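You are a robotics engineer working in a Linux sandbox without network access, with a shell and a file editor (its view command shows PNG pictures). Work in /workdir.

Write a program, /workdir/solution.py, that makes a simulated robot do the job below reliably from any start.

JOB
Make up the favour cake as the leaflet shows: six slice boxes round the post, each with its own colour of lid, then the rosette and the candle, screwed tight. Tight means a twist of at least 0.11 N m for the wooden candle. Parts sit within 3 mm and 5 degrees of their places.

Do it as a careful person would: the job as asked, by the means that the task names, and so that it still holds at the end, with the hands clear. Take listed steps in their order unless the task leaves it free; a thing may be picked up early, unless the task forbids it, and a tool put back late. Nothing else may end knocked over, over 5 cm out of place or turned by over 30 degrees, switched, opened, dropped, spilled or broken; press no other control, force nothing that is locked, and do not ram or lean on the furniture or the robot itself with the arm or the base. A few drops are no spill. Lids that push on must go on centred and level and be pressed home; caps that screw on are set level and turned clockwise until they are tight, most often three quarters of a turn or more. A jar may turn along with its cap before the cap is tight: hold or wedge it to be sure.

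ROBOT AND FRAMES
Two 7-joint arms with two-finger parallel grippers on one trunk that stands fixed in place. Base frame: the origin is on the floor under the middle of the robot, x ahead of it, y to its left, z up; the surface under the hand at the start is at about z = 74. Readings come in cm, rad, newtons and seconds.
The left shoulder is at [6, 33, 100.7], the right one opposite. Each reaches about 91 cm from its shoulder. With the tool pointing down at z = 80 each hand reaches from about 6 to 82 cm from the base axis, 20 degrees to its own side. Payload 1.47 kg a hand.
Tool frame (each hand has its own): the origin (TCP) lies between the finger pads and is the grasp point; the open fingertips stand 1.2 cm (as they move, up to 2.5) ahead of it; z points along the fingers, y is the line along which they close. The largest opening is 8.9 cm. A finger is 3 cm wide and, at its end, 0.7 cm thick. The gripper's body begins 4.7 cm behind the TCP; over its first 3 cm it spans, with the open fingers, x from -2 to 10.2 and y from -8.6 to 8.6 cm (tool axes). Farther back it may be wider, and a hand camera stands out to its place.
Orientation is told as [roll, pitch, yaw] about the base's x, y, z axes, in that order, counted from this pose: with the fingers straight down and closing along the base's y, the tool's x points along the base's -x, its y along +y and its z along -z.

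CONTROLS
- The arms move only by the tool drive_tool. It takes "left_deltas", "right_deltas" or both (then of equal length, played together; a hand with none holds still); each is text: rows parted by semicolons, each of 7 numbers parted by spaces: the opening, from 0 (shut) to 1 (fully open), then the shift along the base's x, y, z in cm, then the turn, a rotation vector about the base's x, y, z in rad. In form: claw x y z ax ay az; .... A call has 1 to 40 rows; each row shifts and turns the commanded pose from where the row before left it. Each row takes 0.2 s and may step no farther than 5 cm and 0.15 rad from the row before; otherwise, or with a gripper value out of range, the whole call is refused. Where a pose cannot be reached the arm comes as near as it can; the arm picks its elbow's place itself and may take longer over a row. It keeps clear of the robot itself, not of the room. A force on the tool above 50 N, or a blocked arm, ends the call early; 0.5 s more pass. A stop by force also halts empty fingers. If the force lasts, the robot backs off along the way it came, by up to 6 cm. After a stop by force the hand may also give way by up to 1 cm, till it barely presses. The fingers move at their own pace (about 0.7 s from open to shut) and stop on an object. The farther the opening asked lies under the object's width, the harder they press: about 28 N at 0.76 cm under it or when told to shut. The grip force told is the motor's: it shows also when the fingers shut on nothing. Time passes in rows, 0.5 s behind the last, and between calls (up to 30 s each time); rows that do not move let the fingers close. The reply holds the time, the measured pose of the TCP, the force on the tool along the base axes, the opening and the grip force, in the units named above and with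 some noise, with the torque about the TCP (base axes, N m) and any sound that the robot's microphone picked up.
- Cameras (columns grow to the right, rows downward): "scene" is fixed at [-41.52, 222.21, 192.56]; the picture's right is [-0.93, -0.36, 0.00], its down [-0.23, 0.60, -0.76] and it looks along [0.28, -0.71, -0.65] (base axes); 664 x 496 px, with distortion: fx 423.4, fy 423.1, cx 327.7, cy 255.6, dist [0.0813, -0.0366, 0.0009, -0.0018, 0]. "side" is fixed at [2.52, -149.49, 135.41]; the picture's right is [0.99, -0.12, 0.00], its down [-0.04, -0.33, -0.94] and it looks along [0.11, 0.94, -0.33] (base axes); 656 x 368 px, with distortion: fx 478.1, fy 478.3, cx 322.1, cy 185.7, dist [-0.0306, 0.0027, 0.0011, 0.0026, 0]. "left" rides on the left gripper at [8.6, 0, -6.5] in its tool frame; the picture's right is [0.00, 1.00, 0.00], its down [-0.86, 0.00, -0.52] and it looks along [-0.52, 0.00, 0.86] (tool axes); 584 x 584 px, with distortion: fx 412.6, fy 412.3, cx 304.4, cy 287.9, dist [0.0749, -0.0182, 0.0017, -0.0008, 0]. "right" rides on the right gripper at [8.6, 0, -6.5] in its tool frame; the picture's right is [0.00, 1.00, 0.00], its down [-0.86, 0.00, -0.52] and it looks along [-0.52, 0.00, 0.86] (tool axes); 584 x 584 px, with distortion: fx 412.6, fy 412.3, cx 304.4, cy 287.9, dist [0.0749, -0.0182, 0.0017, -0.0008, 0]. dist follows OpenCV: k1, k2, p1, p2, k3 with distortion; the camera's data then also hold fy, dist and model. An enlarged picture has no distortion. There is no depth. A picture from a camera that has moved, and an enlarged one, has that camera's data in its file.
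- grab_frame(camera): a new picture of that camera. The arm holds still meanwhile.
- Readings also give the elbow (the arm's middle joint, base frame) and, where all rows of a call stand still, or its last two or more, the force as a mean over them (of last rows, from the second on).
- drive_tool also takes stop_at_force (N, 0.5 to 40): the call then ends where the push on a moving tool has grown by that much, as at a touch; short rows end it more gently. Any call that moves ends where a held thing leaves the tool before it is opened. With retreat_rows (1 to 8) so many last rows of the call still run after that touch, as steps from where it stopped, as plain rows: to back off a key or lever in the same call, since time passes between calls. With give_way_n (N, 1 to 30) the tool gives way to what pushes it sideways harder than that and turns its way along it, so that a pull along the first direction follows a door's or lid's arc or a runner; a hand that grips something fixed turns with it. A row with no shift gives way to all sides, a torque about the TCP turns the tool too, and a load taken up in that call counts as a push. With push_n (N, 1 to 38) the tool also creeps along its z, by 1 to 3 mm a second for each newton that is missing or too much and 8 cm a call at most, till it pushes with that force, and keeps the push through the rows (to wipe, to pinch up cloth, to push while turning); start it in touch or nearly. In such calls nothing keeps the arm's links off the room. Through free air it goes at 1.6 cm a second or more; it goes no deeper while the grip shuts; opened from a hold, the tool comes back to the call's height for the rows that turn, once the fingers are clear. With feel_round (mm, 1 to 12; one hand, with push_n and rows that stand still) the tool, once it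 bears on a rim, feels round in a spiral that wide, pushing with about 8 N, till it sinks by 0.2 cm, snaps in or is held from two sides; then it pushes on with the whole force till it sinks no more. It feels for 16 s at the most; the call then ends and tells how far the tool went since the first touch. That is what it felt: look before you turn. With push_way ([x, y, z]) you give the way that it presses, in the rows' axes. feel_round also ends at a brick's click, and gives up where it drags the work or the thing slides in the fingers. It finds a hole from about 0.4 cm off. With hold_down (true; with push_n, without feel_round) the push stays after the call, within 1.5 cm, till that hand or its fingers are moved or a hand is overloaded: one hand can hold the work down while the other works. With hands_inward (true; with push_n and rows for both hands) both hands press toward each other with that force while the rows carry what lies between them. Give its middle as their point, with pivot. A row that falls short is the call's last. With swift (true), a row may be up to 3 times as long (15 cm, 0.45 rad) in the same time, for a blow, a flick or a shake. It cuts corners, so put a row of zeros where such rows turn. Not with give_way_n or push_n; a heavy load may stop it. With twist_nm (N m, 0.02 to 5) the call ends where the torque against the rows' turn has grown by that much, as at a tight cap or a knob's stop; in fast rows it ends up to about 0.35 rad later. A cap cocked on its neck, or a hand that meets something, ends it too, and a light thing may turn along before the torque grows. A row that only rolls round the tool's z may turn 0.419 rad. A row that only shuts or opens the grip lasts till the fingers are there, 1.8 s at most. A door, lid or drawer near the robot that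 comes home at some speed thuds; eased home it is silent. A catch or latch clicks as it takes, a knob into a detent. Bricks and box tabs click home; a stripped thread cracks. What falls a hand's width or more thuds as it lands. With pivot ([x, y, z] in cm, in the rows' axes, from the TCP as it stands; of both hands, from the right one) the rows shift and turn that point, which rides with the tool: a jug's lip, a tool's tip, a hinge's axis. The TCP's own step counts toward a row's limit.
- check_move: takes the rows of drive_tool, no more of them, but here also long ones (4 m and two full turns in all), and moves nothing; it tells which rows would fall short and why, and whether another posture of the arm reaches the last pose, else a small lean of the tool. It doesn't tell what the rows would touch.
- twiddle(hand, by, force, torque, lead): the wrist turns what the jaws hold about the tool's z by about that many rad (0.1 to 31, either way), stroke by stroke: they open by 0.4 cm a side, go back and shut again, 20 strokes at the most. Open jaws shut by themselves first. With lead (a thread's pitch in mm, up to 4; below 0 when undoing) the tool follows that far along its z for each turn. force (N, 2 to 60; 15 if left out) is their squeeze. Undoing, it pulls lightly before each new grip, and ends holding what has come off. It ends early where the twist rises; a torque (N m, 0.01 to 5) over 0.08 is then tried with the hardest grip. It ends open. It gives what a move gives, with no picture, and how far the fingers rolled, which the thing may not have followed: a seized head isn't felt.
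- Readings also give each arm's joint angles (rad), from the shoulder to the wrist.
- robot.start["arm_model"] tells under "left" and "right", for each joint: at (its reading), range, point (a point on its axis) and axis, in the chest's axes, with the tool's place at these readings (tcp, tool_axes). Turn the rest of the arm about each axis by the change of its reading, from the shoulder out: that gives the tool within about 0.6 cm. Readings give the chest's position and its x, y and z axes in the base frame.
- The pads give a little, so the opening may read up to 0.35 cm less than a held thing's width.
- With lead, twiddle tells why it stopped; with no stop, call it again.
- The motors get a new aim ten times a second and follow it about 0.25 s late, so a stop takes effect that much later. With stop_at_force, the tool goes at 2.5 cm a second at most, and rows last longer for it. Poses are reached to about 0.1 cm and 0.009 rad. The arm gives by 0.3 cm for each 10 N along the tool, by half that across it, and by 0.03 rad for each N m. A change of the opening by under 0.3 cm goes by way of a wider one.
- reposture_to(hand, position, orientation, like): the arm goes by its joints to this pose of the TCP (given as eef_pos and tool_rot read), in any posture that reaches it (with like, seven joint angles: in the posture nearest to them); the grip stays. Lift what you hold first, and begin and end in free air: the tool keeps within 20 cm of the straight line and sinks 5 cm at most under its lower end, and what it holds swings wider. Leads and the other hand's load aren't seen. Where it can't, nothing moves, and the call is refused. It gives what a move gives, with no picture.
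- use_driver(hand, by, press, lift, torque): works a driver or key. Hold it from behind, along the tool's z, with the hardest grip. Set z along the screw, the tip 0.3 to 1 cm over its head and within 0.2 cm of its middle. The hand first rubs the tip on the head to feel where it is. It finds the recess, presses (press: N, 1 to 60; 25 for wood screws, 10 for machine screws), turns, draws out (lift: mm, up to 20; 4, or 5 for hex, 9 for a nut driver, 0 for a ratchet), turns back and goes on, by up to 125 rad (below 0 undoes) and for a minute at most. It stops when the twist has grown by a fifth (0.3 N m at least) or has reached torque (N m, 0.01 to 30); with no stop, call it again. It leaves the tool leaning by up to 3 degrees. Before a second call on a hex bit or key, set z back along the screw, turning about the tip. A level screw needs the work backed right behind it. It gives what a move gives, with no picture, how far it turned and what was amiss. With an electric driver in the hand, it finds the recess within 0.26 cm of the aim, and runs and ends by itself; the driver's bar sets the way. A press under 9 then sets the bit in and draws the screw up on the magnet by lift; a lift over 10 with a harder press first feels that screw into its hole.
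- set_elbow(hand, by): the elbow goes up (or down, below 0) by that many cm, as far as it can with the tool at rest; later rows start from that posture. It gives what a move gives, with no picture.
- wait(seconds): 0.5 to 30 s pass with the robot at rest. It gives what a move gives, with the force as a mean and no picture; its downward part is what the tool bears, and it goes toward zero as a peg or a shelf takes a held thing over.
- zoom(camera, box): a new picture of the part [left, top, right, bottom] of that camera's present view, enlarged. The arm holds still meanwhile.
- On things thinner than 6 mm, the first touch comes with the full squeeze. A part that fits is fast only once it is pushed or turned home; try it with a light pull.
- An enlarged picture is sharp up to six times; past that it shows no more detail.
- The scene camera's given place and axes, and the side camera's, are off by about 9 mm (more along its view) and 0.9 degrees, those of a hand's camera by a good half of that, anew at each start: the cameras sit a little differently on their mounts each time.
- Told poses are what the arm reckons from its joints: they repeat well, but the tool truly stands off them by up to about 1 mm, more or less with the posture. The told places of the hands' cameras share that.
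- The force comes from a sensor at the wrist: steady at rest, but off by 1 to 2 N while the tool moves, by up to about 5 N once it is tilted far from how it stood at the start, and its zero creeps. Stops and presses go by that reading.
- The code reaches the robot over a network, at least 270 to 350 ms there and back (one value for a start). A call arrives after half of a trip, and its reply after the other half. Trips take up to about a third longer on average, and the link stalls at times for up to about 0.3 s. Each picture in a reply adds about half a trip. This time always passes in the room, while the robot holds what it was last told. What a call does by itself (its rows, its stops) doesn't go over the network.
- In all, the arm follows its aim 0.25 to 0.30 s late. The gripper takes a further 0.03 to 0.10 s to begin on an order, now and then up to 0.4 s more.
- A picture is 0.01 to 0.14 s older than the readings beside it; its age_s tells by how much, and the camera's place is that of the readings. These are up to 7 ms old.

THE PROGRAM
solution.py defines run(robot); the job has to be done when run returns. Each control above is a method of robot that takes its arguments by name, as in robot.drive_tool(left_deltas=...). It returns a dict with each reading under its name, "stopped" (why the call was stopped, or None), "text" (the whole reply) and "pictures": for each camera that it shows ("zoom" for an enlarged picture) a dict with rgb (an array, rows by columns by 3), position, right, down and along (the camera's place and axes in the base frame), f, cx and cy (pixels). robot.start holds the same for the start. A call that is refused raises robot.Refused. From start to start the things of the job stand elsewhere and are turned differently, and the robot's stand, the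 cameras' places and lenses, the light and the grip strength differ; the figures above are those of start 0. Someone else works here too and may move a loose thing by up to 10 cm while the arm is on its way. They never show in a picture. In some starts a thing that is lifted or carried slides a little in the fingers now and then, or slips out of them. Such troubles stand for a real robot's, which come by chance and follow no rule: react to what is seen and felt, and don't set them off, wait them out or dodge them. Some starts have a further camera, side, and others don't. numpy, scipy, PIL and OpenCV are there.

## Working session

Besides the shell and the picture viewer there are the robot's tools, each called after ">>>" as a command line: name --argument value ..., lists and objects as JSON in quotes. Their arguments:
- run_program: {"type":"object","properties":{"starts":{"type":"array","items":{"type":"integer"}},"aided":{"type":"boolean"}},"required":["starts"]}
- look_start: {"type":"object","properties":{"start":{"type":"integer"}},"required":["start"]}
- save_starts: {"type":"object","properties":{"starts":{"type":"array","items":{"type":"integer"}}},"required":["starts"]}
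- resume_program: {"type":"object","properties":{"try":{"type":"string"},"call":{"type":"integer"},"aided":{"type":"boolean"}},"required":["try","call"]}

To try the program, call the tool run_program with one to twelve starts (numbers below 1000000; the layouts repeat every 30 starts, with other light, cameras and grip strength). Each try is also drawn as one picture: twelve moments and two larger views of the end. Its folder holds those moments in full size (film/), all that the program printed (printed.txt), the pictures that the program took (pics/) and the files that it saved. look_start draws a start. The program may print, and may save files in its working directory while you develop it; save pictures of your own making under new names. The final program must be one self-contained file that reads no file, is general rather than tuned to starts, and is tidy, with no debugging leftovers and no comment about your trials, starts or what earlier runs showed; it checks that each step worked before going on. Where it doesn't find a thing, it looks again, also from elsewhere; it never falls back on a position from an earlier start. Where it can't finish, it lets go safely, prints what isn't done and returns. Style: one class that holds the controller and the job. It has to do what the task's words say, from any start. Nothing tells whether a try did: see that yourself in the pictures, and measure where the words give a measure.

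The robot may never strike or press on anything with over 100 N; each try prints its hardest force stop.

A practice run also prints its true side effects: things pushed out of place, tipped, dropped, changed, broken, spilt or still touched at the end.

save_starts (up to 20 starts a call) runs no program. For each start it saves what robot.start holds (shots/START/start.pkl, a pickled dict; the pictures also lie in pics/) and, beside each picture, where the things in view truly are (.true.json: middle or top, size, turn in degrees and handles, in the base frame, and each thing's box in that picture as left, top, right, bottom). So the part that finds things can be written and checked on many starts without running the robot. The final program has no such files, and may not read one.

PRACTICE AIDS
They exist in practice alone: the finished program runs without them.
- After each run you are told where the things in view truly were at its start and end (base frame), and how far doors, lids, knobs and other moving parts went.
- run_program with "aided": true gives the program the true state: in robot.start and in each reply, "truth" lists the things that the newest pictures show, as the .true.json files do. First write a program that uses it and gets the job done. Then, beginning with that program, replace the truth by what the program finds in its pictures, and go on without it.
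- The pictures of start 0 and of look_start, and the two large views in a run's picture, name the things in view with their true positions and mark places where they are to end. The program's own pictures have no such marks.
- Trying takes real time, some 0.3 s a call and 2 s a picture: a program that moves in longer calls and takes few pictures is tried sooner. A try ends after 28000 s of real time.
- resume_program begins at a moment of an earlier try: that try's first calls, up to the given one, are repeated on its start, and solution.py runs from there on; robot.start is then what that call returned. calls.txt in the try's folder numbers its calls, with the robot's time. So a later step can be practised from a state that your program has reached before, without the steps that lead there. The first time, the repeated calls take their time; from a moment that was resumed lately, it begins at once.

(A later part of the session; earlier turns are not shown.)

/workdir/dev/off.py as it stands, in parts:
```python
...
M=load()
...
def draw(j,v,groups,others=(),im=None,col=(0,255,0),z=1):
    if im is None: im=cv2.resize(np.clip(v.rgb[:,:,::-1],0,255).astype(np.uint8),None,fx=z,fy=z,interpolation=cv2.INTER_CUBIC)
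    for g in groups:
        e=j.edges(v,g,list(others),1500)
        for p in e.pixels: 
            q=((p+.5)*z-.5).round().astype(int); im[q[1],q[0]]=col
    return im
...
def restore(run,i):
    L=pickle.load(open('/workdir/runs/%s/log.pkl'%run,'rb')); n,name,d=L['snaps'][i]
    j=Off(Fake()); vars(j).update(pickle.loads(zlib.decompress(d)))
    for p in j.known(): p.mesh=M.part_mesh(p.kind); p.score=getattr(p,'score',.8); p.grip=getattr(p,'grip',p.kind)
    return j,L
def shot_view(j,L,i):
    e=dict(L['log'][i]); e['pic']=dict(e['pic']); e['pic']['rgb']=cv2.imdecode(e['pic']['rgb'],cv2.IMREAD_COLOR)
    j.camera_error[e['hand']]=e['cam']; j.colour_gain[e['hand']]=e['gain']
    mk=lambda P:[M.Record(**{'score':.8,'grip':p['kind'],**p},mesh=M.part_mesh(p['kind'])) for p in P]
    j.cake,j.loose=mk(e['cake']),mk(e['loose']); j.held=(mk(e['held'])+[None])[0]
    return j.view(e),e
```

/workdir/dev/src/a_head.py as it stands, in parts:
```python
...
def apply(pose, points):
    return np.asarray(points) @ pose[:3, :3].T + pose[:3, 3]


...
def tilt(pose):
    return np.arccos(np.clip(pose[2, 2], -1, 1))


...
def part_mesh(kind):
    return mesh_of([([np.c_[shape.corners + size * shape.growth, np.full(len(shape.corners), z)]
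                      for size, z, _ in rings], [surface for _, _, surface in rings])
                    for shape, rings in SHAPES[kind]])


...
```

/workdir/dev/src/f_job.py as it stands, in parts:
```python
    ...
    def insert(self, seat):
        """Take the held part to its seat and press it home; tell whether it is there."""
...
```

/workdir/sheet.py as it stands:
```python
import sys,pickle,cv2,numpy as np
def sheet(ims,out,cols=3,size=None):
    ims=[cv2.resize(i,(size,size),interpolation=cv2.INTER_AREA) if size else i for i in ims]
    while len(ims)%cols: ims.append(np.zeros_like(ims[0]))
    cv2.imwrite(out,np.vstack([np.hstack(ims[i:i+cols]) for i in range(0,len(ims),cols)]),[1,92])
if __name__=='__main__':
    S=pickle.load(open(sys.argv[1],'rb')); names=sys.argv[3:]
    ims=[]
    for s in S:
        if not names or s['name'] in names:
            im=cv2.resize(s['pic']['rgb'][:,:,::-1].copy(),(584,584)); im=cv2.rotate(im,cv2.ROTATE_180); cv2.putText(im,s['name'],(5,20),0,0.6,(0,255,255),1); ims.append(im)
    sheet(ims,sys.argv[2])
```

```bash
cd /workdir && grep -v '^   \| drive \|look #' runs/030_start17/log.txt | cut -c1-190 | head -90; grep 'STOP' runs/030_start17/log.txt | grep -v 'as much as' | cut -c1-260
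```

```text
1040.9 c410 GET_TO_KNOW_THE_TABLE missing [('lid', 'pink'), ('lid', 'brown')] n=3 cpu 0.0
1040.9 c410 SNAP 0 the pink lid of slice 4
1056.0 c418 found in #3 rosette None [72.  14.6 74. ] tilt 0 sup 0.98 suits 0.86 seen 1.00 [gold  err [ 0.01 -0.1   0.  ] yaw -0.0 tilt 0.0/0]
1056.0 c418 found in #3 candle None [73.9 -7.3 74. ] tilt 0 sup 0.84 suits 0.91 seen 0.82 [woode err [-0.12 -0.11  0.  ] yaw 0.0 tilt 0.0/0]
1060.3 c420 found in #4 lid cream [49.4 23.2 74. ] tilt 0 sup 0.74 suits 0.70 seen 1.00 [cream err [-0.   -0.02  0.  ] yaw -0.3 tilt 0.0/0]
1131.5 c441 REPOSTURE right [-0.478, -0.136, -0.024, 2.096, -0.009, 1.185, 0.005] None
1147.2 c445 found in #15 lid brown [74.2  2.7 76.8] tilt 157 sup 0.62 suits 0.81 seen 0.76 [brown err [-0.13 -0.04  0.12] yaw -1.4 tilt 157.0/157]
1157.8 c447 found in #16 lid pink [ 57.  -13.1  80.6] tilt 16 sup 0.59 suits 0.82 seen 1.00 [pink  err [-0.6  -2.35  1.07] yaw 127.7 tilt 16.0/4]
1157.8 c447 SEARCH_ALL -> None missing [] cpu 79.0
1177.5 c449 PICK pink lid right lean 0 cost 2.3 -> False cpu 0.9
1177.5 c449 SNAP 1 the pink lid of slice 4
1187.7 c453 MISS [ 0.12 -0.05  0.73] 0.005
1189.8 c455 PICK pink lid right lean 0 cost 2.6 -> False cpu 1.3
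1195.4 c458 found in #20 lid brown [74.2  2.7 76.8] tilt 157 sup 0.74 suits 0.78 seen 0.81 [brown err [-0.11  0.06  0.12] yaw -2.6 tilt 157.0/157]
1195.4 c458 found in #20 lid pink [60.4 11.8 76.8] tilt 157 sup 0.70 suits 0.87 seen 0.79 [pink  err [-0.12  0.03  0.12] yaw 0.3 tilt 157.0/157]
1195.4 c458 SEARCH -> None missing [] cpu 4.0
1195.4 c458 SNAP 2 the pink lid of slice 4
1195.4 c458 PLAN_STOPOVER [62.         12.         77.55080698] cpu 0.7
1222.0 c467 PICK pink lid left lean 132 cost 11.4 -> True cpu 0.5
1231.5 c470 MISS [0.06 0.02 0.96] 0.006
1235.0 c472 PUT_DOWN -> True missing [('lid', 'pink')] cpu 0.1
1246.0 c475 REPOSTURE left [-0.473, -0.136, -0.031, 2.094, -0.003, 1.185, 0.003] None
1249.4 c477 found in #24 lid pink [60.6  8.7 76.8] tilt 157 sup 0.66 suits 0.77 seen 1.00 [pink  err [-0.11 -0.18  0.11] yaw 0.4 tilt 157.0/157]
1249.4 c477 SEARCH -> None missing [] cpu 5.3
1249.4 c477 SNAP 3 the pink lid of slice 4
1249.4 c477 PLAN_STOPOVER [62.         12.         77.55080698] cpu 0.3
1259.0 c479 PICK pink lid left lean 132 cost 10.9 -> False cpu 0.4
1259.0 c479 SNAP 4 the pink lid of slice 4
1259.0 c479 PLAN_STOPOVER [62.        12.        78.0844667] cpu 0.4
1261.5 c481 PICK pink lid left lean 132 cost 11.8 -> False cpu 1.5
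1261.5 c481 SNAP 5 the pink lid of slice 4
1261.5 c481 PLAN_STOPOVER [62.         12.         77.55080698] cpu 0.5
1274.3 c488 PICK pink lid left lean 132 cost 10.3 -> True cpu 0.5
1280.8 c489 MISS [-0.   -0.05  2.2 ] 0.009
1280.8 c489 PUT_DOWN -> False missing [] cpu 0.1
1283.9 c491 MISS [-0.07 -0.06  1.58] 0.004
1285.2 c492 MISS [-0.09 -2.94  1.98] 0.032
1286.9 c493 MISS [-0.04 -0.03  1.35] 0.002
1288.1 c494 MISS [2.74 0.04 1.43] 0.002
1291.8 c495 MISS [-0.53 -1.6   0.37] 0.084
1293.0 c496 MISS [-0.54 -4.16  0.84] 0.017
1294.8 c497 MISS [12.06  9.42  0.68] 0.018
1298.5 c498 MISS [1.31 0.81 0.22] 0.064
1299.9 c499 MISS [ 3.45 -3.68  0.31] 0.034
1301.2 c500 MISS [ 2.62 -0.59  0.64] 0.035
1302.4 c501 MISS [-0.35 -3.3   0.7 ] 0.034
1303.7 c502 MISS [2.62 2.35 0.79] 0.039
1305.1 c503 MISS [2.81 4.5  0.72] 0.060
1307.1 c504 MISS [ 5.2  -3.76  2.39] 0.076
1309.5 c505 MISS [0.14 2.47 2.24] 0.044
1311.1 c506 MISS [ 3.24 -5.17  1.78] 0.041
1312.3 c507 MISS [3.22 0.7  1.65] 0.065
1314.5 c508 MISS [0.6  9.09 2.67] 0.069
1315.9 c509 MISS [2.46 1.85 1.59] 0.060
1317.0 c510 MISS [-0.67 -6.79  1.65] 0.061
1318.3 c511 MISS [ 2.06 -9.66  1.86] 0.061
1319.5 c512 MISS [2.27 5.24 1.77] 0.067
1320.8 c513 MISS [2.6  7.83 1.61] 0.075
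1322.0 c514 MISS [ 5.07 -3.72  1.57] 0.081
1323.2 c515 MISS [ 4.71 -6.48  1.53] 0.081
1324.4 c516 MISS [ 4.34 -0.41  1.59] 0.088
1325.6 c517 MISS [-1.41 11.1   1.57] 0.086
1327.6 c518 MISS [ 4.23 -9.26  2.75] 0.087
1329.8 c519 MISS [2.91 1.67 2.95] 0.073
1332.2 c520 MISS [-0.35 -7.68  3.53] 0.044
1334.6 c521 MISS [-0.33 10.96  3.57] 0.029
1336.2 c522 MISS [ 1.14 -7.11  2.3 ] 0.025
1337.5 c523 MISS [ 1.65 10.6   1.96] 0.038
1338.7 c524 MISS [ 1.96 13.11  1.7 ] 0.046
1339.9 c525 MISS [-3.64 18.7   1.58] 0.052
1341.3 c526 MISS [ 0.05 17.41  1.37] 0.063
1342.5 c527 MISS [ 3.46 14.14  1.1 ] 0.074
1343.8 c528 MISS [-2.05 19.53  1.  ] 0.078
1345.1 c529 MISS [ 1.11 19.05  0.99] 0.080
1346.2 c530 MISS [-1.62 21.58  0.98] 0.085
1347.5 c531 MISS [ 4.53 15.21  0.8 ] 0.092
1348.8 c532 MISS [-1.04 24.09  0.57] 0.096
1350.1 c533 MISS [ 2.37 20.44  0.48] 0.103
1351.4 c534 MISS [ 5.49 16.59  0.52] 0.108
1352.5 c535 MISS [-2.87 25.65  0.3 ] 0.120
1353.8 c536 MISS [-2.39 22.16  0.25] 0.120
1355.1 c537 MISS [-2.01 19.22  0.07] 0.123
1356.3 c538 MISS [-4.71 27.34  0.23] 0.123
1357.5 c539 MISS [ 4.53 21.15  0.1 ] 0.126
1358.7 c540 MISS [ 1.6  23.9   0.12] 0.125
1362.2 c541 MISS [0.69 1.26 0.27] 0.063
1365.9 c542 MISS [-1.24  1.61  0.12] 0.091
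1367.7 c543 MISS [0.24 0.01 1.75] 0.002
1371.2 c544 MISS [-1.31  1.24  1.02] 0.158
1377.7 c545 MISS [0.13 0.24 2.18] 0.008
1195.4 c458 PLAN_STOPOVER [62.         12.         77.55080698] cpu 0.7
1249.4 c477 PLAN_STOPOVER [62.         12.         77.55080698] cpu 0.3
1259.0 c479 PLAN_STOPOVER [62.        12.        78.0844667] cpu 0.4
1261.5 c481 PLAN_STOPOVER [62.         12.         77.55080698] cpu 0.5
1280.8 c489 drive l 25  [59.54, 8.9, 82.11] F [-1.4, -2.7, -0.4] Tz 0.45 yaw 3.051 ff 24.3 w 0.23 q [0.5, 1.0, 0.2, -0.2] STOP stopped in row 25 (left hand): the arm was blocked (forearm on something outside); the commanded pose is now t 
1283.9 c491 drive l 3  [59.49, 8.88, 81.99] F [-1.6, -3.2, -0.2] Tz 0.54 yaw 3.053 ff 24.5 w 0.23 q [0.5, 1.0, 0.2, -0.2] STOP stopped in row 3 (left hand): the arm was blocked (forearm on something outside); the commanded pose is now th 
1285.2 c492 drive l 3  [59.48, 8.99, 82.39] F [-1.4, -3.3, -0.1] Tz 0.54 yaw -3.116 ff 24.7 w 0.23 q [0.5, 1.0, 0.2, -0.1] STOP stopped in row 3 (left hand): the arm was blocked; the commanded pose is now the measured one 
1286.9 c493 drive l 4  [56.48, 8.94, 81.76] F [-1.3, -3.0, 0.1] Tz 0.51 yaw 3.035 ff 24.3 w 0.23 q [0.5, 1.0, 0.2, -0.1] STOP stopped in row 4 (left hand): the arm was blocked (forearm on something outside); the commanded pose is now th 
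1288.1 c494 drive l 3  [56.26, 9.01, 81.84] F [-1.3, -3.4, -0.6] Tz 0.55 yaw 3.035 ff 24.2 w 0.23 q [0.5, 1.0, 0.2, -0.1] STOP stopped in row 2 (left hand): the arm was blocked; the commanded pose is now the measured one 
1291.8 c495 drive l 15  [60.57, 22.06, 80.78] F [-2.1, -2.7, -0.4] Tz 0.5 yaw 2.41 ff 24.0 w 0.23 q [-0.0, 1.0, -0.2, 0.2] STOP stopped in row 15 (left hand): the arm was blocked; the commanded pose is now the measured one 
1293.0 c496 drive l 3  [60.59, 22.21, 81.25] F [-2.2, -3.2, -0.5] Tz 0.56 yaw 2.353 ff 24.6 w 0.23 q [-0.1, 1.0, -0.2, 0.2] STOP stopped in row 2 (left hand): the arm was blocked; the commanded pose is now the measured one 
1294.8 c497 drive l 9  [55.19, 17.82, 81.09] F [-2.5, -3.3, -0.5] Tz 0.6 yaw 2.334 ff 24.5 w 0.23 q [-0.1, 1.0, 0.0, -0.1] STOP stopped in row 5 (left hand): the arm was blocked; the commanded pose is now the measured one 
1298.5 c498 drive l 15  [39.19, 9.18, 80.63] F [-2.3, -3.0, -0.6] Tz 0.29 yaw 1.536 ff 24.9 w 0.23 q [-0.1, 1.0, 0.0, -0.1] STOP stopped in row 15 (left hand): the arm was blocked; the commanded pose is now the measured one 
1299.9 c499 drive l 4  [38.2, 10.51, 80.72] F [-2.6, -3.5, -0.6] Tz 0.29 yaw 1.506 ff 24.5 w 0.23 q [-0.1, 1.0, -0.0, -0.1] STOP stopped in row 3 (left hand): the arm was blocked; the commanded pose is now the measured one 
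1301.2 c500 drive l 3  [37.36, 10.58, 81.05] F [-2.9, -2.5, -0.4] Tz 0.36 yaw 1.424 ff 24.3 w 0.23 q [-0.1, 1.0, -0.0, -0.1] STOP stopped in row 3 (left hand): the arm was blocked (forearm on something outside); the commanded pose is now th 
1302.4 c501 drive l 3  [37.41, 10.9, 81.11] F [-3.3, -3.4, -0.5] Tz 0.4 yaw 1.41 ff 24.0 w 0.23 q [-0.1, 1.0, -0.0, -0.1] STOP stopped in row 2 (left hand): the arm was blocked; the commanded pose is now the measured one 
1303.7 c502 drive l 3  [37.38, 10.56, 81.2] F [-3.1, -2.7, -0.4] Tz 0.38 yaw 1.374 ff 24.6 w 0.23 q [-0.1, 1.0, 0.0, -0.1] STOP stopped in row 2 (left hand): the arm was blocked; the commanded pose is now the measured one 
1305.1 c503 drive l 3  [37.57, 9.7, 81.13] F [-3.2, -3.0, -0.6] Tz 0.41 yaw 1.33 ff 24.4 w 0.23 q [-0.1, 1.0, 0.0, -0.2] STOP stopped in row 3 (left hand): the arm was blocked (forearm on something outside); the commanded pose is now th 
1307.1 c504 drive l 4  [36.9, 10.36, 82.8] F [-2.9, -3.0, -0.7] Tz 0.39 yaw 1.181 ff 24.9 w 0.23 q [-0.1, 0.9, 0.0, -0.2] STOP stopped in row 3 (left hand): the arm was blocked (forearm on something outside); the commanded pose is now th 
1309.5 c505 drive l 3  [37.85, 7.6, 82.65] F [-2.5, -3.1, -0.6] Tz 0.32 yaw 1.389 ff 24.7 w 0.23 q [-0.1, 0.9, 0.1, -0.2] STOP stopped in row 3 (left hand): the arm was blocked (forearm on something outside); the commanded pose is now th 
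1311.1 c506 drive l 5  [34.91, 11.9, 82.19] F [-0.9, -4.9, -0.8] Tz 0.13 yaw 1.346 ff 24.6 w 0.23 q [-0.2, 0.9, 0.0, -0.2] STOP stopped in row 4 (left hand): the arm was blocked (forearm on something outside); the commanded pose is now th 
1312.3 c507 drive l 3  [34.91, 11.8, 82.06] F [-2.5, -2.7, -0.3] Tz 0.32 yaw 1.236 ff 24.3 w 0.23 q [-0.2, 0.9, 0.0, -0.3] STOP stopped in row 3 (left hand): the arm was blocked; the commanded pose is now the measured one 
1314.5 c508 drive l 5  [35.28, 11.17, 83.08] F [-2.7, -3.1, -0.6] Tz 0.36 yaw 1.235 ff 24.5 w 0.23 q [-0.2, 0.9, 0.0, -0.3] STOP stopped in row 2 (left hand): the arm was blocked; the commanded pose is now the measured one 
1315.9 c509 drive l 3  [34.13, 9.91, 82.0] F [-2.8, -2.9, -0.4] Tz 0.37 yaw 1.295 ff 24.8 w 0.23 q [-0.2, 0.9, 0.1, -0.3] STOP stopped in row 3 (left hand): the arm was blocked (forearm on something outside); the commanded pose is now th 
1317.0 c510 drive l 4  [33.98, 10.25, 82.06] F [-2.6, -3.1, -0.6] Tz 0.34 yaw 1.274 ff 24.4 w 0.23 q [-0.2, 0.9, 0.0, -0.3] STOP stopped in row 2 (left hand): the arm was blocked; the commanded pose is now the measured one 
1318.3 c511 drive l 5  [33.72, 10.39, 82.27] F [-2.4, -2.7, -0.8] Tz 0.33 yaw 1.251 ff 24.8 w 0.23 q [-0.2, 0.9, 0.0, -0.3] STOP stopped in row 2 (left hand): the arm was blocked (forearm on something outside); the commanded pose is now th 
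1319.5 c512 drive l 3  [33.94, 10.31, 82.18] F [-2.5, -2.8, -0.6] Tz 0.35 yaw 1.243 ff 24.3 w 0.23 q [-0.2, 0.9, 0.0, -0.3] STOP stopped in row 2 (left hand): the arm was blocked (forearm on something outside); the commanded pose is now th 
1320.8 c513 drive l 4  [34.26, 9.87, 82.02] F [-2.7, -2.9, -0.3] Tz 0.35 yaw 1.225 ff 24.8 w 0.23 q [-0.2, 0.9, 0.1, -0.3] STOP stopped in row 2 (left hand): the arm was blocked; the commanded pose is now the measured one 
1322.0 c514 drive l 4  [33.71, 10.3, 81.98] F [-2.5, -3.3, -0.7] Tz 0.34 yaw 1.199 ff 25.5 w 0.23 q [-0.2, 0.9, 0.0, -0.4] STOP stopped in row 2 (left hand): the arm was blocked; the commanded pose is now the measured one 
1323.2 c515 drive l 4  [33.36, 10.55, 81.94] F [-2.7, -2.8, -0.7] Tz 0.36 yaw 1.201 ff 25.1 w 0.23 q [-0.2, 0.9, 0.0, -0.4] STOP stopped in row 2 (left hand): the arm was blocked; the commanded pose is now the measured one 
1324.4 c516 drive l 3  [33.0, 10.64, 82.0] F [-2.6, -2.8, -0.4] Tz 0.34 yaw 1.162 ff 24.8 w 0.23 q [-0.2, 0.9, 0.0, -0.4] STOP stopped in row 2 (left hand): the arm was blocked (forearm on something outside); the commanded pose is now th 
1325.6 c517 drive l 5  [33.26, 10.16, 81.98] F [-2.5, -2.8, -0.5] Tz 0.33 yaw 1.173 ff 24.7 w 0.23 q [-0.2, 0.9, 0.0, -0.4] STOP stopped in row 2 (left hand): the arm was blocked; the commanded pose is now the measured one 
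1327.6 c518 drive l 5  [32.9, 10.8, 83.16] F [-2.6, -2.5, -1.1] Tz 0.32 yaw 1.171 ff 24.7 w 0.23 q [-0.2, 0.9, 0.0, -0.4] STOP stopped in row 2 (left hand): the arm was blocked; the commanded pose is now the measured one 
1329.8 c519 drive l 3  [31.58, 9.73, 83.36] F [-2.9, -2.9, -0.6] Tz 0.39 yaw 1.229 ff 24.7 w 0.23 q [-0.2, 0.9, 0.1, -0.4] STOP stopped in row 3 (left hand): the arm was blocked; the commanded pose is now the measured one 
1332.2 c520 drive l 6  [31.31, 15.37, 83.94] F [-2.5, -3.1, -0.3] Tz 0.32 yaw 1.335 ff 24.5 w 0.23 q [-0.3, 0.9, -0.1, -0.3] STOP stopped in row 4 (left hand): the arm was blocked (forearm on something outside); the commanded pose is now th 
1334.6 c521 drive l 7  [31.34, 10.02, 83.98] F [-2.6, -3.3, -0.8] Tz 0.33 yaw 1.421 ff 24.3 w 0.23 q [-0.2, 0.9, 0.1, -0.3] STOP stopped in row 4 (left hand): the arm was blocked; the commanded pose is now the measured one 
1336.2 c522 drive l 6  [29.82, 15.97, 82.71] F [-2.8, -3.2, -0.7] Tz 0.36 yaw 1.442 ff 25.0 w 0.23 q [-0.3, 0.9, -0.1, -0.4] STOP stopped in row 4 (left hand): the force on the tool passed its limit at 50 N (the readings are from after the  
1337.5 c523 drive l 5  [30.35, 15.71, 82.37] F [-2.8, -2.8, -0.5] Tz 0.37 yaw 1.405 ff 24.7 w 0.23 q [-0.3, 0.9, -0.1, -0.4] STOP stopped in row 2 (left hand): the arm was blocked (forearm on something outside); the commanded pose is now th 
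1338.7 c524 drive l 6  [30.63, 15.17, 82.11] F [-3.0, -3.5, 0.0] Tz 0.4 yaw 1.386 ff 24.1 w 0.23 q [-0.3, 0.9, -0.0, -0.4] STOP stopped in row 2 (left hand): the arm was blocked; the commanded pose is now the measured one 
1339.9 c525 drive l 8  [31.01, 14.73, 81.99] F [-2.5, -2.9, -0.6] Tz 0.34 yaw 1.375 ff 24.6 w 0.23 q [-0.3, 0.9, -0.0, -0.4] STOP stopped in row 2 (left hand): the arm was blocked (forearm on something outside); the commanded pose is now th 
1341.3 c526 drive l 8  [31.68, 13.41, 81.78] F [-2.8, -3.0, -0.9] Tz 0.37 yaw 1.361 ff 24.8 w 0.23 q [-0.3, 0.9, 0.0, -0.4] STOP stopped in row 3 (left hand): the arm was blocked (forearm on something outside); the commanded pose is now th 
1342.5 c527 drive l 6  [32.07, 13.11, 81.51] F [-2.5, -2.7, -0.4] Tz 0.3 yaw 1.353 ff 25.0 w 0.23 q [-0.3, 0.9, 0.0, -0.4] STOP stopped in row 2 (left hand): the arm was blocked (forearm on something outside); the commanded pose is now th 
1343.8 c528 drive l 8  [32.54, 12.46, 81.41] F [-2.8, -2.7, -0.2] Tz 0.39 yaw 1.346 ff 24.8 w 0.23 q [-0.3, 0.9, 0.0, -0.4] STOP stopped in row 2 (left hand): the arm was blocked; the commanded pose is now the measured one 
1345.1 c529 drive l 8  [32.69, 11.96, 81.4] F [-2.9, -3.4, -0.5] Tz 0.42 yaw 1.348 ff 24.1 w 0.23 q [-0.3, 0.9, 0.0, -0.4] STOP stopped in row 2 (left hand): the arm was blocked; the commanded pose is now the measured one 
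1346.2 c530 drive l 9  [32.96, 11.48, 81.39] F [-2.6, -3.4, -0.6] Tz 0.37 yaw 1.32 ff 24.2 w 0.23 q [-0.3, 0.9, 0.1, -0.4] STOP stopped in row 2 (left hand): the arm was blocked; the commanded pose is now the measured one 
1347.5 c531 drive l 7  [33.1, 11.1, 81.21] F [-2.3, -2.6, -0.5] Tz 0.31 yaw 1.337 ff 24.2 w 0.23 q [-0.2, 0.9, 0.1, -0.4] STOP stopped in row 2 (left hand): the arm was blocked; the commanded pose is now the measured one 
1348.8 c532 drive l 10  [33.51, 10.95, 80.98] F [-2.4, -2.6, -0.5] Tz 0.34 yaw 1.354 ff 24.0 w 0.23 q [-0.2, 0.9, 0.1, -0.4] STOP stopped in row 2 (left hand): the arm was blocked (forearm on something outside); the commanded pose is now th 
1350.1 c533 drive l 9  [33.91, 10.28, 80.89] F [-2.2, -2.5, -0.3] Tz 0.29 yaw 1.344 ff 24.7 w 0.23 q [-0.2, 0.9, 0.1, -0.4] STOP stopped in row 2 (left hand): the arm was blocked (forearm on something outside); the commanded pose is now th 
1351.4 c534 drive l 8  [34.02, 9.4, 80.93] F [-1.6, -2.2, -1.7] Tz 0.25 yaw 1.318 ff 24.2 w 0.23 q [-0.2, 0.9, 0.1, -0.4] STOP stopped in row 3 (left hand): the arm was blocked; the commanded pose is now the measured one 
1352.5 c535 drive l 10  [34.65, 9.45, 80.71] F [-2.9, -2.6, -0.4] Tz 0.42 yaw 1.31 ff 24.6 w 0.23 q [-0.2, 0.9, 0.1, -0.4] STOP stopped in row 2 (left hand): the arm was blocked; the commanded pose is now the measured one 
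1353.8 c536 drive l 9  [35.11, 8.93, 80.66] F [-2.5, -2.8, -0.9] Tz 0.38 yaw 1.339 ff 24.3 w 0.23 q [-0.2, 0.9, 0.1, -0.4] STOP stopped in row 2 (left hand): the arm was blocked; the commanded pose is now the measured one 
1355.1 c537 drive l 8  [35.47, 8.94, 80.48] F [-2.3, -2.7, -0.3] Tz 0.36 yaw 1.353 ff 24.3 w 0.23 q [-0.2, 0.9, 0.1, -0.4] STOP stopped in row 2 (left hand): the arm was blocked (forearm on something outside); the commanded pose is now th 
1356.3 c538 drive l 11  [35.75, 8.02, 80.64] F [-2.4, -2.8, -0.4] Tz 0.37 yaw 1.33 ff 24.9 w 0.23 q [-0.2, 0.9, 0.2, -0.4] STOP stopped in row 2 (left hand): the arm was blocked; the commanded pose is now the measured one 
1357.5 c539 drive l 9  [35.99, 7.83, 80.51] F [-2.4, -3.1, -0.4] Tz 0.38 yaw 1.349 ff 23.9 w 0.23 q [-0.2, 0.9, 0.2, -0.4] STOP stopped in row 2 (left hand): the arm was blocked; the commanded pose is now the measured one 
1358.7 c540 drive l 10  [36.05, 7.56, 80.53] F [-2.5, -2.8, -0.6] Tz 0.38 yaw 1.344 ff 24.9 w 0.23 q [-0.2, 0.9, 0.2, -0.4] STOP stopped in row 2 (left hand): the arm was blocked (forearm on something outside); the commanded pose is now th 
1362.2 c541 drive l 14  [31.42, -7.04, 80.68] F [-2.4, -2.9, 0.3] Tz -0.06 yaw 0.914 ff 24.1 w 0.23 q [0.3, 1.1, 0.2, 0.4] STOP stopped in row 14 (left hand): the arm was blocked; the commanded pose is now the measured one 
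1365.9 c542 drive l 15  [42.14, -20.9, 80.53] F [-2.4, -2.9, -0.6] Tz 0.35 yaw 1.618 ff 24.7 w 0.23 q [0.3, 1.2, 0.5, -0.1] STOP stopped in row 14 (left hand): the arm was blocked; the commanded pose is now the measured one 
1367.7 c543 drive l 5  [37.74, -19.22, 82.16] F [-2.5, -3.1, -0.6] Tz 0.38 yaw 1.669 ff 24.4 w 0.23 q [0.3, 1.1, 0.5, -0.2] STOP stopped in row 5 (left hand): the arm was blocked (forearm on something outside); the commanded pose is now th 
1371.2 c544 drive l 15  [44.99, -24.04, 81.43] F [-2.8, -1.6, -0.7] Tz 0.46 yaw 2.284 ff 24.5 w 0.23 q [0.7, 1.1, 0.5, -0.5] STOP stopped in row 13 (left hand): the arm was blocked; the commanded pose is now the measured one 
1377.7 c545 drive l 27  [50.95, 41.98, 82.59] F [-1.2, -2.7, -0.1] Tz 0.44 yaw 3.091 ff 24.3 w 0.23 q [-0.7, 1.0, 0.3, -0.4] STOP stopped in row 27 (left hand): the arm was blocked (forearm on something outside); the commanded pose is now t 
1387.3 c548 drive l 15 {'stop_at_force': 3.0} [43.17, -21.88, 80.14] F [-2.2, -2.7, -1.9] Tz 0.52 yaw 2.424 ff 24.7 w 0.23 q [0.2, 1.8, 1.2, -1.3] STOP stopped in row 7 (left hand): the arm was blocked (forearm on something outside); the commanded pose is now 
1397.1 c554 PLAN_STOPOVER [38.          0.         77.55080698] cpu 0.3
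1425.3 c555 drive r 28  [42.9, -3.59, 89.15] F [0.6, -0.9, 0.7] Tz 0.0 yaw -0.96 ff 0.0 w 1.95 q [0.4, 0.3, 0.6, -0.8] STOP stopped in row 24 (left hand): the force on the tool passed its limit at 50 N (the readings are from after the  roached as far as the ar
1425.3 c555 PLAN_STOPOVER [38.          0.         76.54680309] cpu 0.5
1440.2 c560 PLAN_STOPOVER [38.          0.         77.55080698] cpu 0.5
1711.3 c625 PLAN_STOPOVER [38.          6.         76.54680309] cpu 0.2
1773.1 c633 PLAN_STOPOVER [38.          6.         76.54680309] cpu 0.2
```

View /workdir/runs/030_start17/film.png

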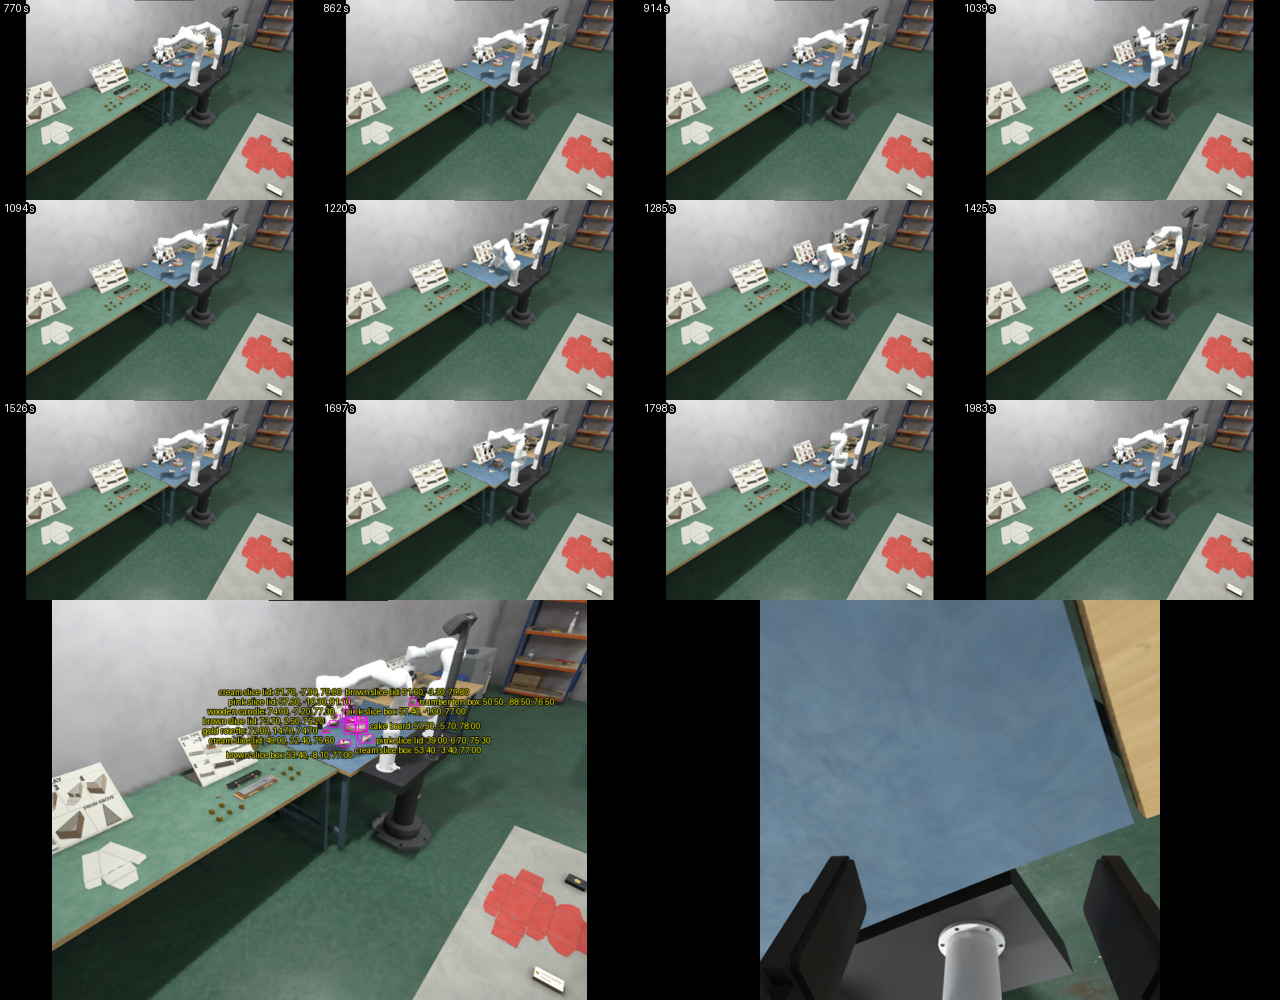

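```bash
cd /workdir && cat > /tmp/t.py <<'E'
import sys; sys.path.insert(0,'/workdir/dev')
from off import *
j,L=restore('030_start17',0); ims=[]
for i in range(15,31):
    e=L['log'][i]; print(i,e['name'],e['hand'],'lean %.0f'%(180-np.degrees(M.tilt(e['tool']))),e['cake'][0]['pose'][:2,3].round(1),[(x['centre'],x['tilt'],x['yaw']) for x in e['truth'] or [] if x['name']=='pink slice lid'],[(M.apply(h['pose'],M.part_mesh('lid').centre).round(1),round(np.degrees(M.tilt(h['pose'])))) for h in e['held']])
for i in (16,17,18,21,23):
    v,e=shot_view(j,L,i); im=draw(j,v,[j.cake]); im=draw(j,v,[[p] for p in j.loose+[j.held] if p and p.colour=='pink'],im=im,col=(0,0,255)); ims.append(cv2.resize(im,(400,400),interpolation=cv2.INTER_AREA))
cv2.imwrite('/tmp/a.png',np.hstack(ims[:2]+ims[3:]))
E
python /tmp/t.py; sed -n '/look #16/,/SNAP 2/p' runs/030_start17/log.txt | grep -v drive | cut -c1-170 | head -40
```

```text
15 overview right lean 26 [57.4 -5.6] [([57.6, -10.3, 81.1], 4, -84.0), ([60.4, 11.2, 75.2], 157, -103.0)] []
16 overview right lean 11 [57.4 -5.7] [([57.6, -10.3, 81.1], 4, -84.0), ([60.4, 11.2, 75.2], 157, -103.0)] []
17 pick right lean 16 [57.4 -5.6] [([57.6, -10.3, 81.1], 4, -84.0), ([60.4, 11.2, 75.2], 157, -103.0)] []
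18 pick right lean 9 [57.4 -5.6] [([57.6, -10.3, 81.1], 4, -84.0), ([60.4, 11.2, 75.2], 157, -103.0)] []
19 pick right lean 7 [57.4 -5.6] [([57.6, -10.3, 81.1], 4, -84.0), ([60.4, 11.2, 75.2], 157, -103.0)] []
20 overview right lean 14 [57.4 -5.6] [([57.6, -10.3, 81.1], 4, -84.0), ([60.4, 11.2, 75.2], 157, -103.0)] []
21 pick left lean 52 [57.4 -5.6] [([57.6, -10.3, 81.1], 4, -84.0), ([60.4, 11.2, 75.2], 157, -103.0)] []
22 pick left lean 52 [57.4 -5.6] [([57.6, -10.3, 81.1], 4, -84.0), ([60.4, 11.1, 77.6], 156, -103.0)] [(array([60.3, 11.1, 77.7]), 156)]
23 put_down left lean 80 [57.4 -5.6] [([57.6, -10.3, 81.1], 4, -84.0), ([62.2, 10.7, 81.1], 52, 6.0)] [(array([62.1, 10.7, 81.1]), 52)]
24 overview left lean 18 [57.4 -5.6] [([57.6, -10.3, 81.1], 4, -84.0), ([61.1, 8.4, 75.2], 157, -50.0)] []
25 pick left lean 52 [57.4 -5.8] [([57.6, -10.3, 81.1], 4, -84.0), ([61.1, 8.4, 75.2], 157, -50.0)] []
26 pick left lean 52 [57.4 -5.8] [([57.6, -10.3, 81.1], 4, -84.0), ([61.1, 8.4, 75.2], 157, -50.0)] []
27 pick left lean 49 [57.4 -5.8] [([57.6, -10.3, 81.1], 4, -84.0), ([61.1, 8.4, 75.2], 157, -50.0)] []
28 pick left lean 49 [57.4 -5.8] [([57.6, -10.3, 81.1], 4, -84.0), ([61.1, 8.3, 77.7], 157, -50.0)] [(array([61.2,  8.4, 77.9]), 157)]
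29 overview right lean 7 [57.4 -5.8] [([57.6, -10.3, 81.1], 4, -84.0), ([44.6, -2.3, 75.2], 157, -121.0)] []
30 pick right lean 52 [57.4 -5.6] [([57.6, -10.3, 81.1], 4, -84.0), ([44.6, -2.3, 75.2], 157, -121.0)] []
1157.8 c447 look #16 overview right
         fit board+9 sup 0.65 suits 0.78 seen 0.71 d=[-0.001, 0.028, -0.001, 0.0, 0.0, -0.003] [cake  err [-0.07  0.07  0.07] yaw 0.2 tilt 0.0/0]
1157.8 c447 found in #16 lid pink [ 57.  -13.1  80.6] tilt 16 sup 0.59 suits 0.82 seen 1.00 [pink  err [-0.6  -2.35  1.07] yaw 127.7 tilt 16.0/4]
1157.8 c447 SEARCH_ALL -> None missing [] cpu 79.0
1177.5 c449 look #17 pick right
         fit lid sup 0.17 suits 0.76 seen 1.00 d=[-0.067, -0.725, -0.756, -0.031, -0.052, -0.07] [pink  err [-0.92 -1.35  1.07] yaw 128.7 tilt 19.6/4]
         fit lid sup 0.48 suits 0.95 seen 0.96 d=[0.02, -1.137, 1.284, 0.132, 0.195, 0.156] [pink  err [-0.83 -2.04 -0.6 ] yaw 125.1 tilt 13.0/4]
         fit lid sup 0.74 suits 0.96 seen 0.94 d=[0.264, -0.141, 0.021, -0.074, -0.027, 0.011] [pink  err [-0.58 -1.87 -0.64] yaw 123.9 tilt 9.4/4]
         fit lid sup 0.18 suits 0.85 seen 0.92 d=[-0.228, -0.966, 1.02, 0.04, -0.114, 0.069] [pink  err [-0.74 -2.27 -0.34] yaw 130.9 tilt 4.7/4]
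         fit lid sup 0.30 suits 0.78 seen 1.00 d=[0.265, -0.67, -0.271, 0.001, -0.174, -0.096] [pink  err [-0.6  -1.68  0.69] yaw 133.3 tilt 24.4/4]
         fit lid sup 0.24 suits 0.70 seen 0.90 d=[0.135, -0.448, -0.062, -0.042, 0.039, -0.169] [pink  err [-0.57 -2.09  0.68] yaw 132.6 tilt 35.8/4]
         fit lid sup 0.13 suits 0.70 seen 1.00 d=[-0.478, -0.551, -0.643, -0.059, 0.093, 0.128] [pink  err [-1.12 -1.53  1.08] yaw 114.7 tilt 29.6/4]
         fit lid sup 0.17 suits 0.81 seen 1.00 d=[0.162, -0.782, -0.548, 0.018, 0.088, -0.101] [pink  err [-0.53 -1.4   0.94] yaw 126.9 tilt 16.6/4]
         fit lid sup 0.46 suits 0.94 seen 0.93 d=[0.038, 0.005, 0.004, -0.0, -0.0, 0.001] [pink  err [ 0.79 -1.64 -0.45] yaw -116.2 tilt 9.4/4]
         fit lid sup 0.57 suits 0.95 seen 0.91 d=[0.041, 0.008, 0.002, -0.001, 0.0, 0.0] [pink  err [-0.09 -0.59 -0.43] yaw 4.4 tilt 9.3/4]
1177.5 c449 PICK pink lid right lean 0 cost 2.3 -> False cpu 0.9
1177.5 c449 SNAP 1 the pink lid of slice 4
1181.6 c451 look #18 pick right
         fit lid sup 0.63 suits 0.95 seen 0.99 d=[-0.045, -0.279, -0.101, 0.027, 0.012, 0.028] [pink  err [-0.6  -1.57 -0.66] yaw 122.8 tilt 11.5/4]
         fit lid sup 0.57 suits 0.96 seen 0.99 d=[0.004, 0.001, -0.267, 0.004, -0.019, 0.002] [pink  err [-0.61 -1.47 -0.42] yaw 122.1 tilt 11.1/4]
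         fit lid sup 0.61 suits 0.95 seen 0.99 d=[-0.043, -0.295, -0.018, -0.269, 0.018, 0.028] [pink  err [-0.6  -1.57 -0.66] yaw 122.7 tilt 11.7/4]
         fit lid sup 0.57 suits 0.96 seen 0.99 d=[0.009, -0.001, -0.261, 0.003, -0.018, -0.0] [pink  err [-0.6  -1.47 -0.42] yaw 122.2 tilt 11.4/4]
         fit lid sup 0.64 suits 0.95 seen 0.83 d=[-0.106, -0.239, 0.407, -0.122, -0.2, 0.026] [pink  err [-0.53 -1.76 -1.1 ] yaw 124.3 tilt 13.1/4]
         fit lid sup 0.64 suits 0.95 seen 0.88 d=[0.011, -0.008, -0.117, -0.001, 0.001, 0.003] [pink  err [-0.53 -1.71 -1.  ] yaw 124.2 tilt 13.2/4]
         fit lid sup 0.69 suits 0.95 seen 0.84 d=[-0.087, -0.359, 0.333, 0.177, -0.182, 0.036] [pink  err [-0.51 -1.76 -1.12] yaw 125.1 tilt 13.9/4]
         fit lid sup 0.67 suits 0.95 seen 0.84 d=[-0.008, 0.003, -0.026, -0.002, -0.017, 0.002] [pink  err [-0.53 -1.76 -1.09] yaw 124.4 tilt 13.2/4]
         fit lid sup 0.57 suits 0.95 seen 1.00 d=[-0.049, -0.089, -0.617, 0.325, -0.031, 0.024] [pink  err [-0.63 -1.39 -0.24] yaw 121.7 tilt 10.3/4]
         fit lid sup 0.57 suits 0.96 seen 1.00 d=[0.016, 0.01, 0.036, 0.008, -0.006, 0.001] [pink  err [-0.61 -1.41 -0.27] yaw 121.5 tilt 10.6/4]
         fit lid sup 0.58 suits 0.93 seen 1.00 d=[-0.467, -0.139, -0.488, 0.127, 0.05, 0.016] [pink  err [-0.91 -1.4  -0.25] yaw 116.8 tilt 7.4/4]
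         fit lid sup 0.68 suits 0.96 seen 0.98 d=[0.175, -0.036, 0.535, 0.004, 0.02, -0.0] [pink  err [-0.82 -1.63 -0.76] yaw 117.3 tilt 7.1/4]
         fit lid sup 0.56 suits 0.94 seen 1.00 d=[-0.257, -0.4, -0.794, -0.151, 0.17, 0.027] [pink  err [-0.63 -1.25  0.05] yaw 120.3 tilt 7.5/4]
         fit lid sup 0.56 suits 0.94 seen 1.00 d=[0.009, 0.024, 0.097, 0.028, 0.027, 0.002] [pink  err [-0.63 -1.31 -0.03] yaw 120.8 tilt 9.4/4]
         fit lid sup 0.54 suits 0.94 seen 0.96 d=[0.058, 0.012, 0.003, -0.0, 0.0, 0.002] [pink  err [ 0.6  -1.53 -0.79] yaw -122.3 tilt 7.1/4]
         fit lid sup 0.58 suits 0.95 seen 0.95 d=[0.011, 0.005, -0.001, -0.0, -0.0, 0.003] [pink  err [-0.19 -0.41 -0.63] yaw -2.5 tilt 7.1/4]
1187.7 c453 MISS [ 0.12 -0.05  0.73] 0.005
1189.8 c455 look #19 pick right
1189.8 c455 PICK pink lid right lean 0 cost 2.6 -> False cpu 1.3
1195.4 c458 look #20 overview right
         fit board+9 sup 0.73 suits 0.83 seen 1.00 d=[0.021, 0.063, 0.004, -0.0, 0.0, 0.002] [cake  err [-0.06  0.14  0.08] yaw 0.4 tilt 0.0/0]
1195.4 c458 found in #20 lid brown [74.2  2.7 76.8] tilt 157 sup 0.74 suits 0.78 seen 0.81 [brown err [-0.11  0.06  0.12] yaw -2.6 tilt 157.0/157]
```

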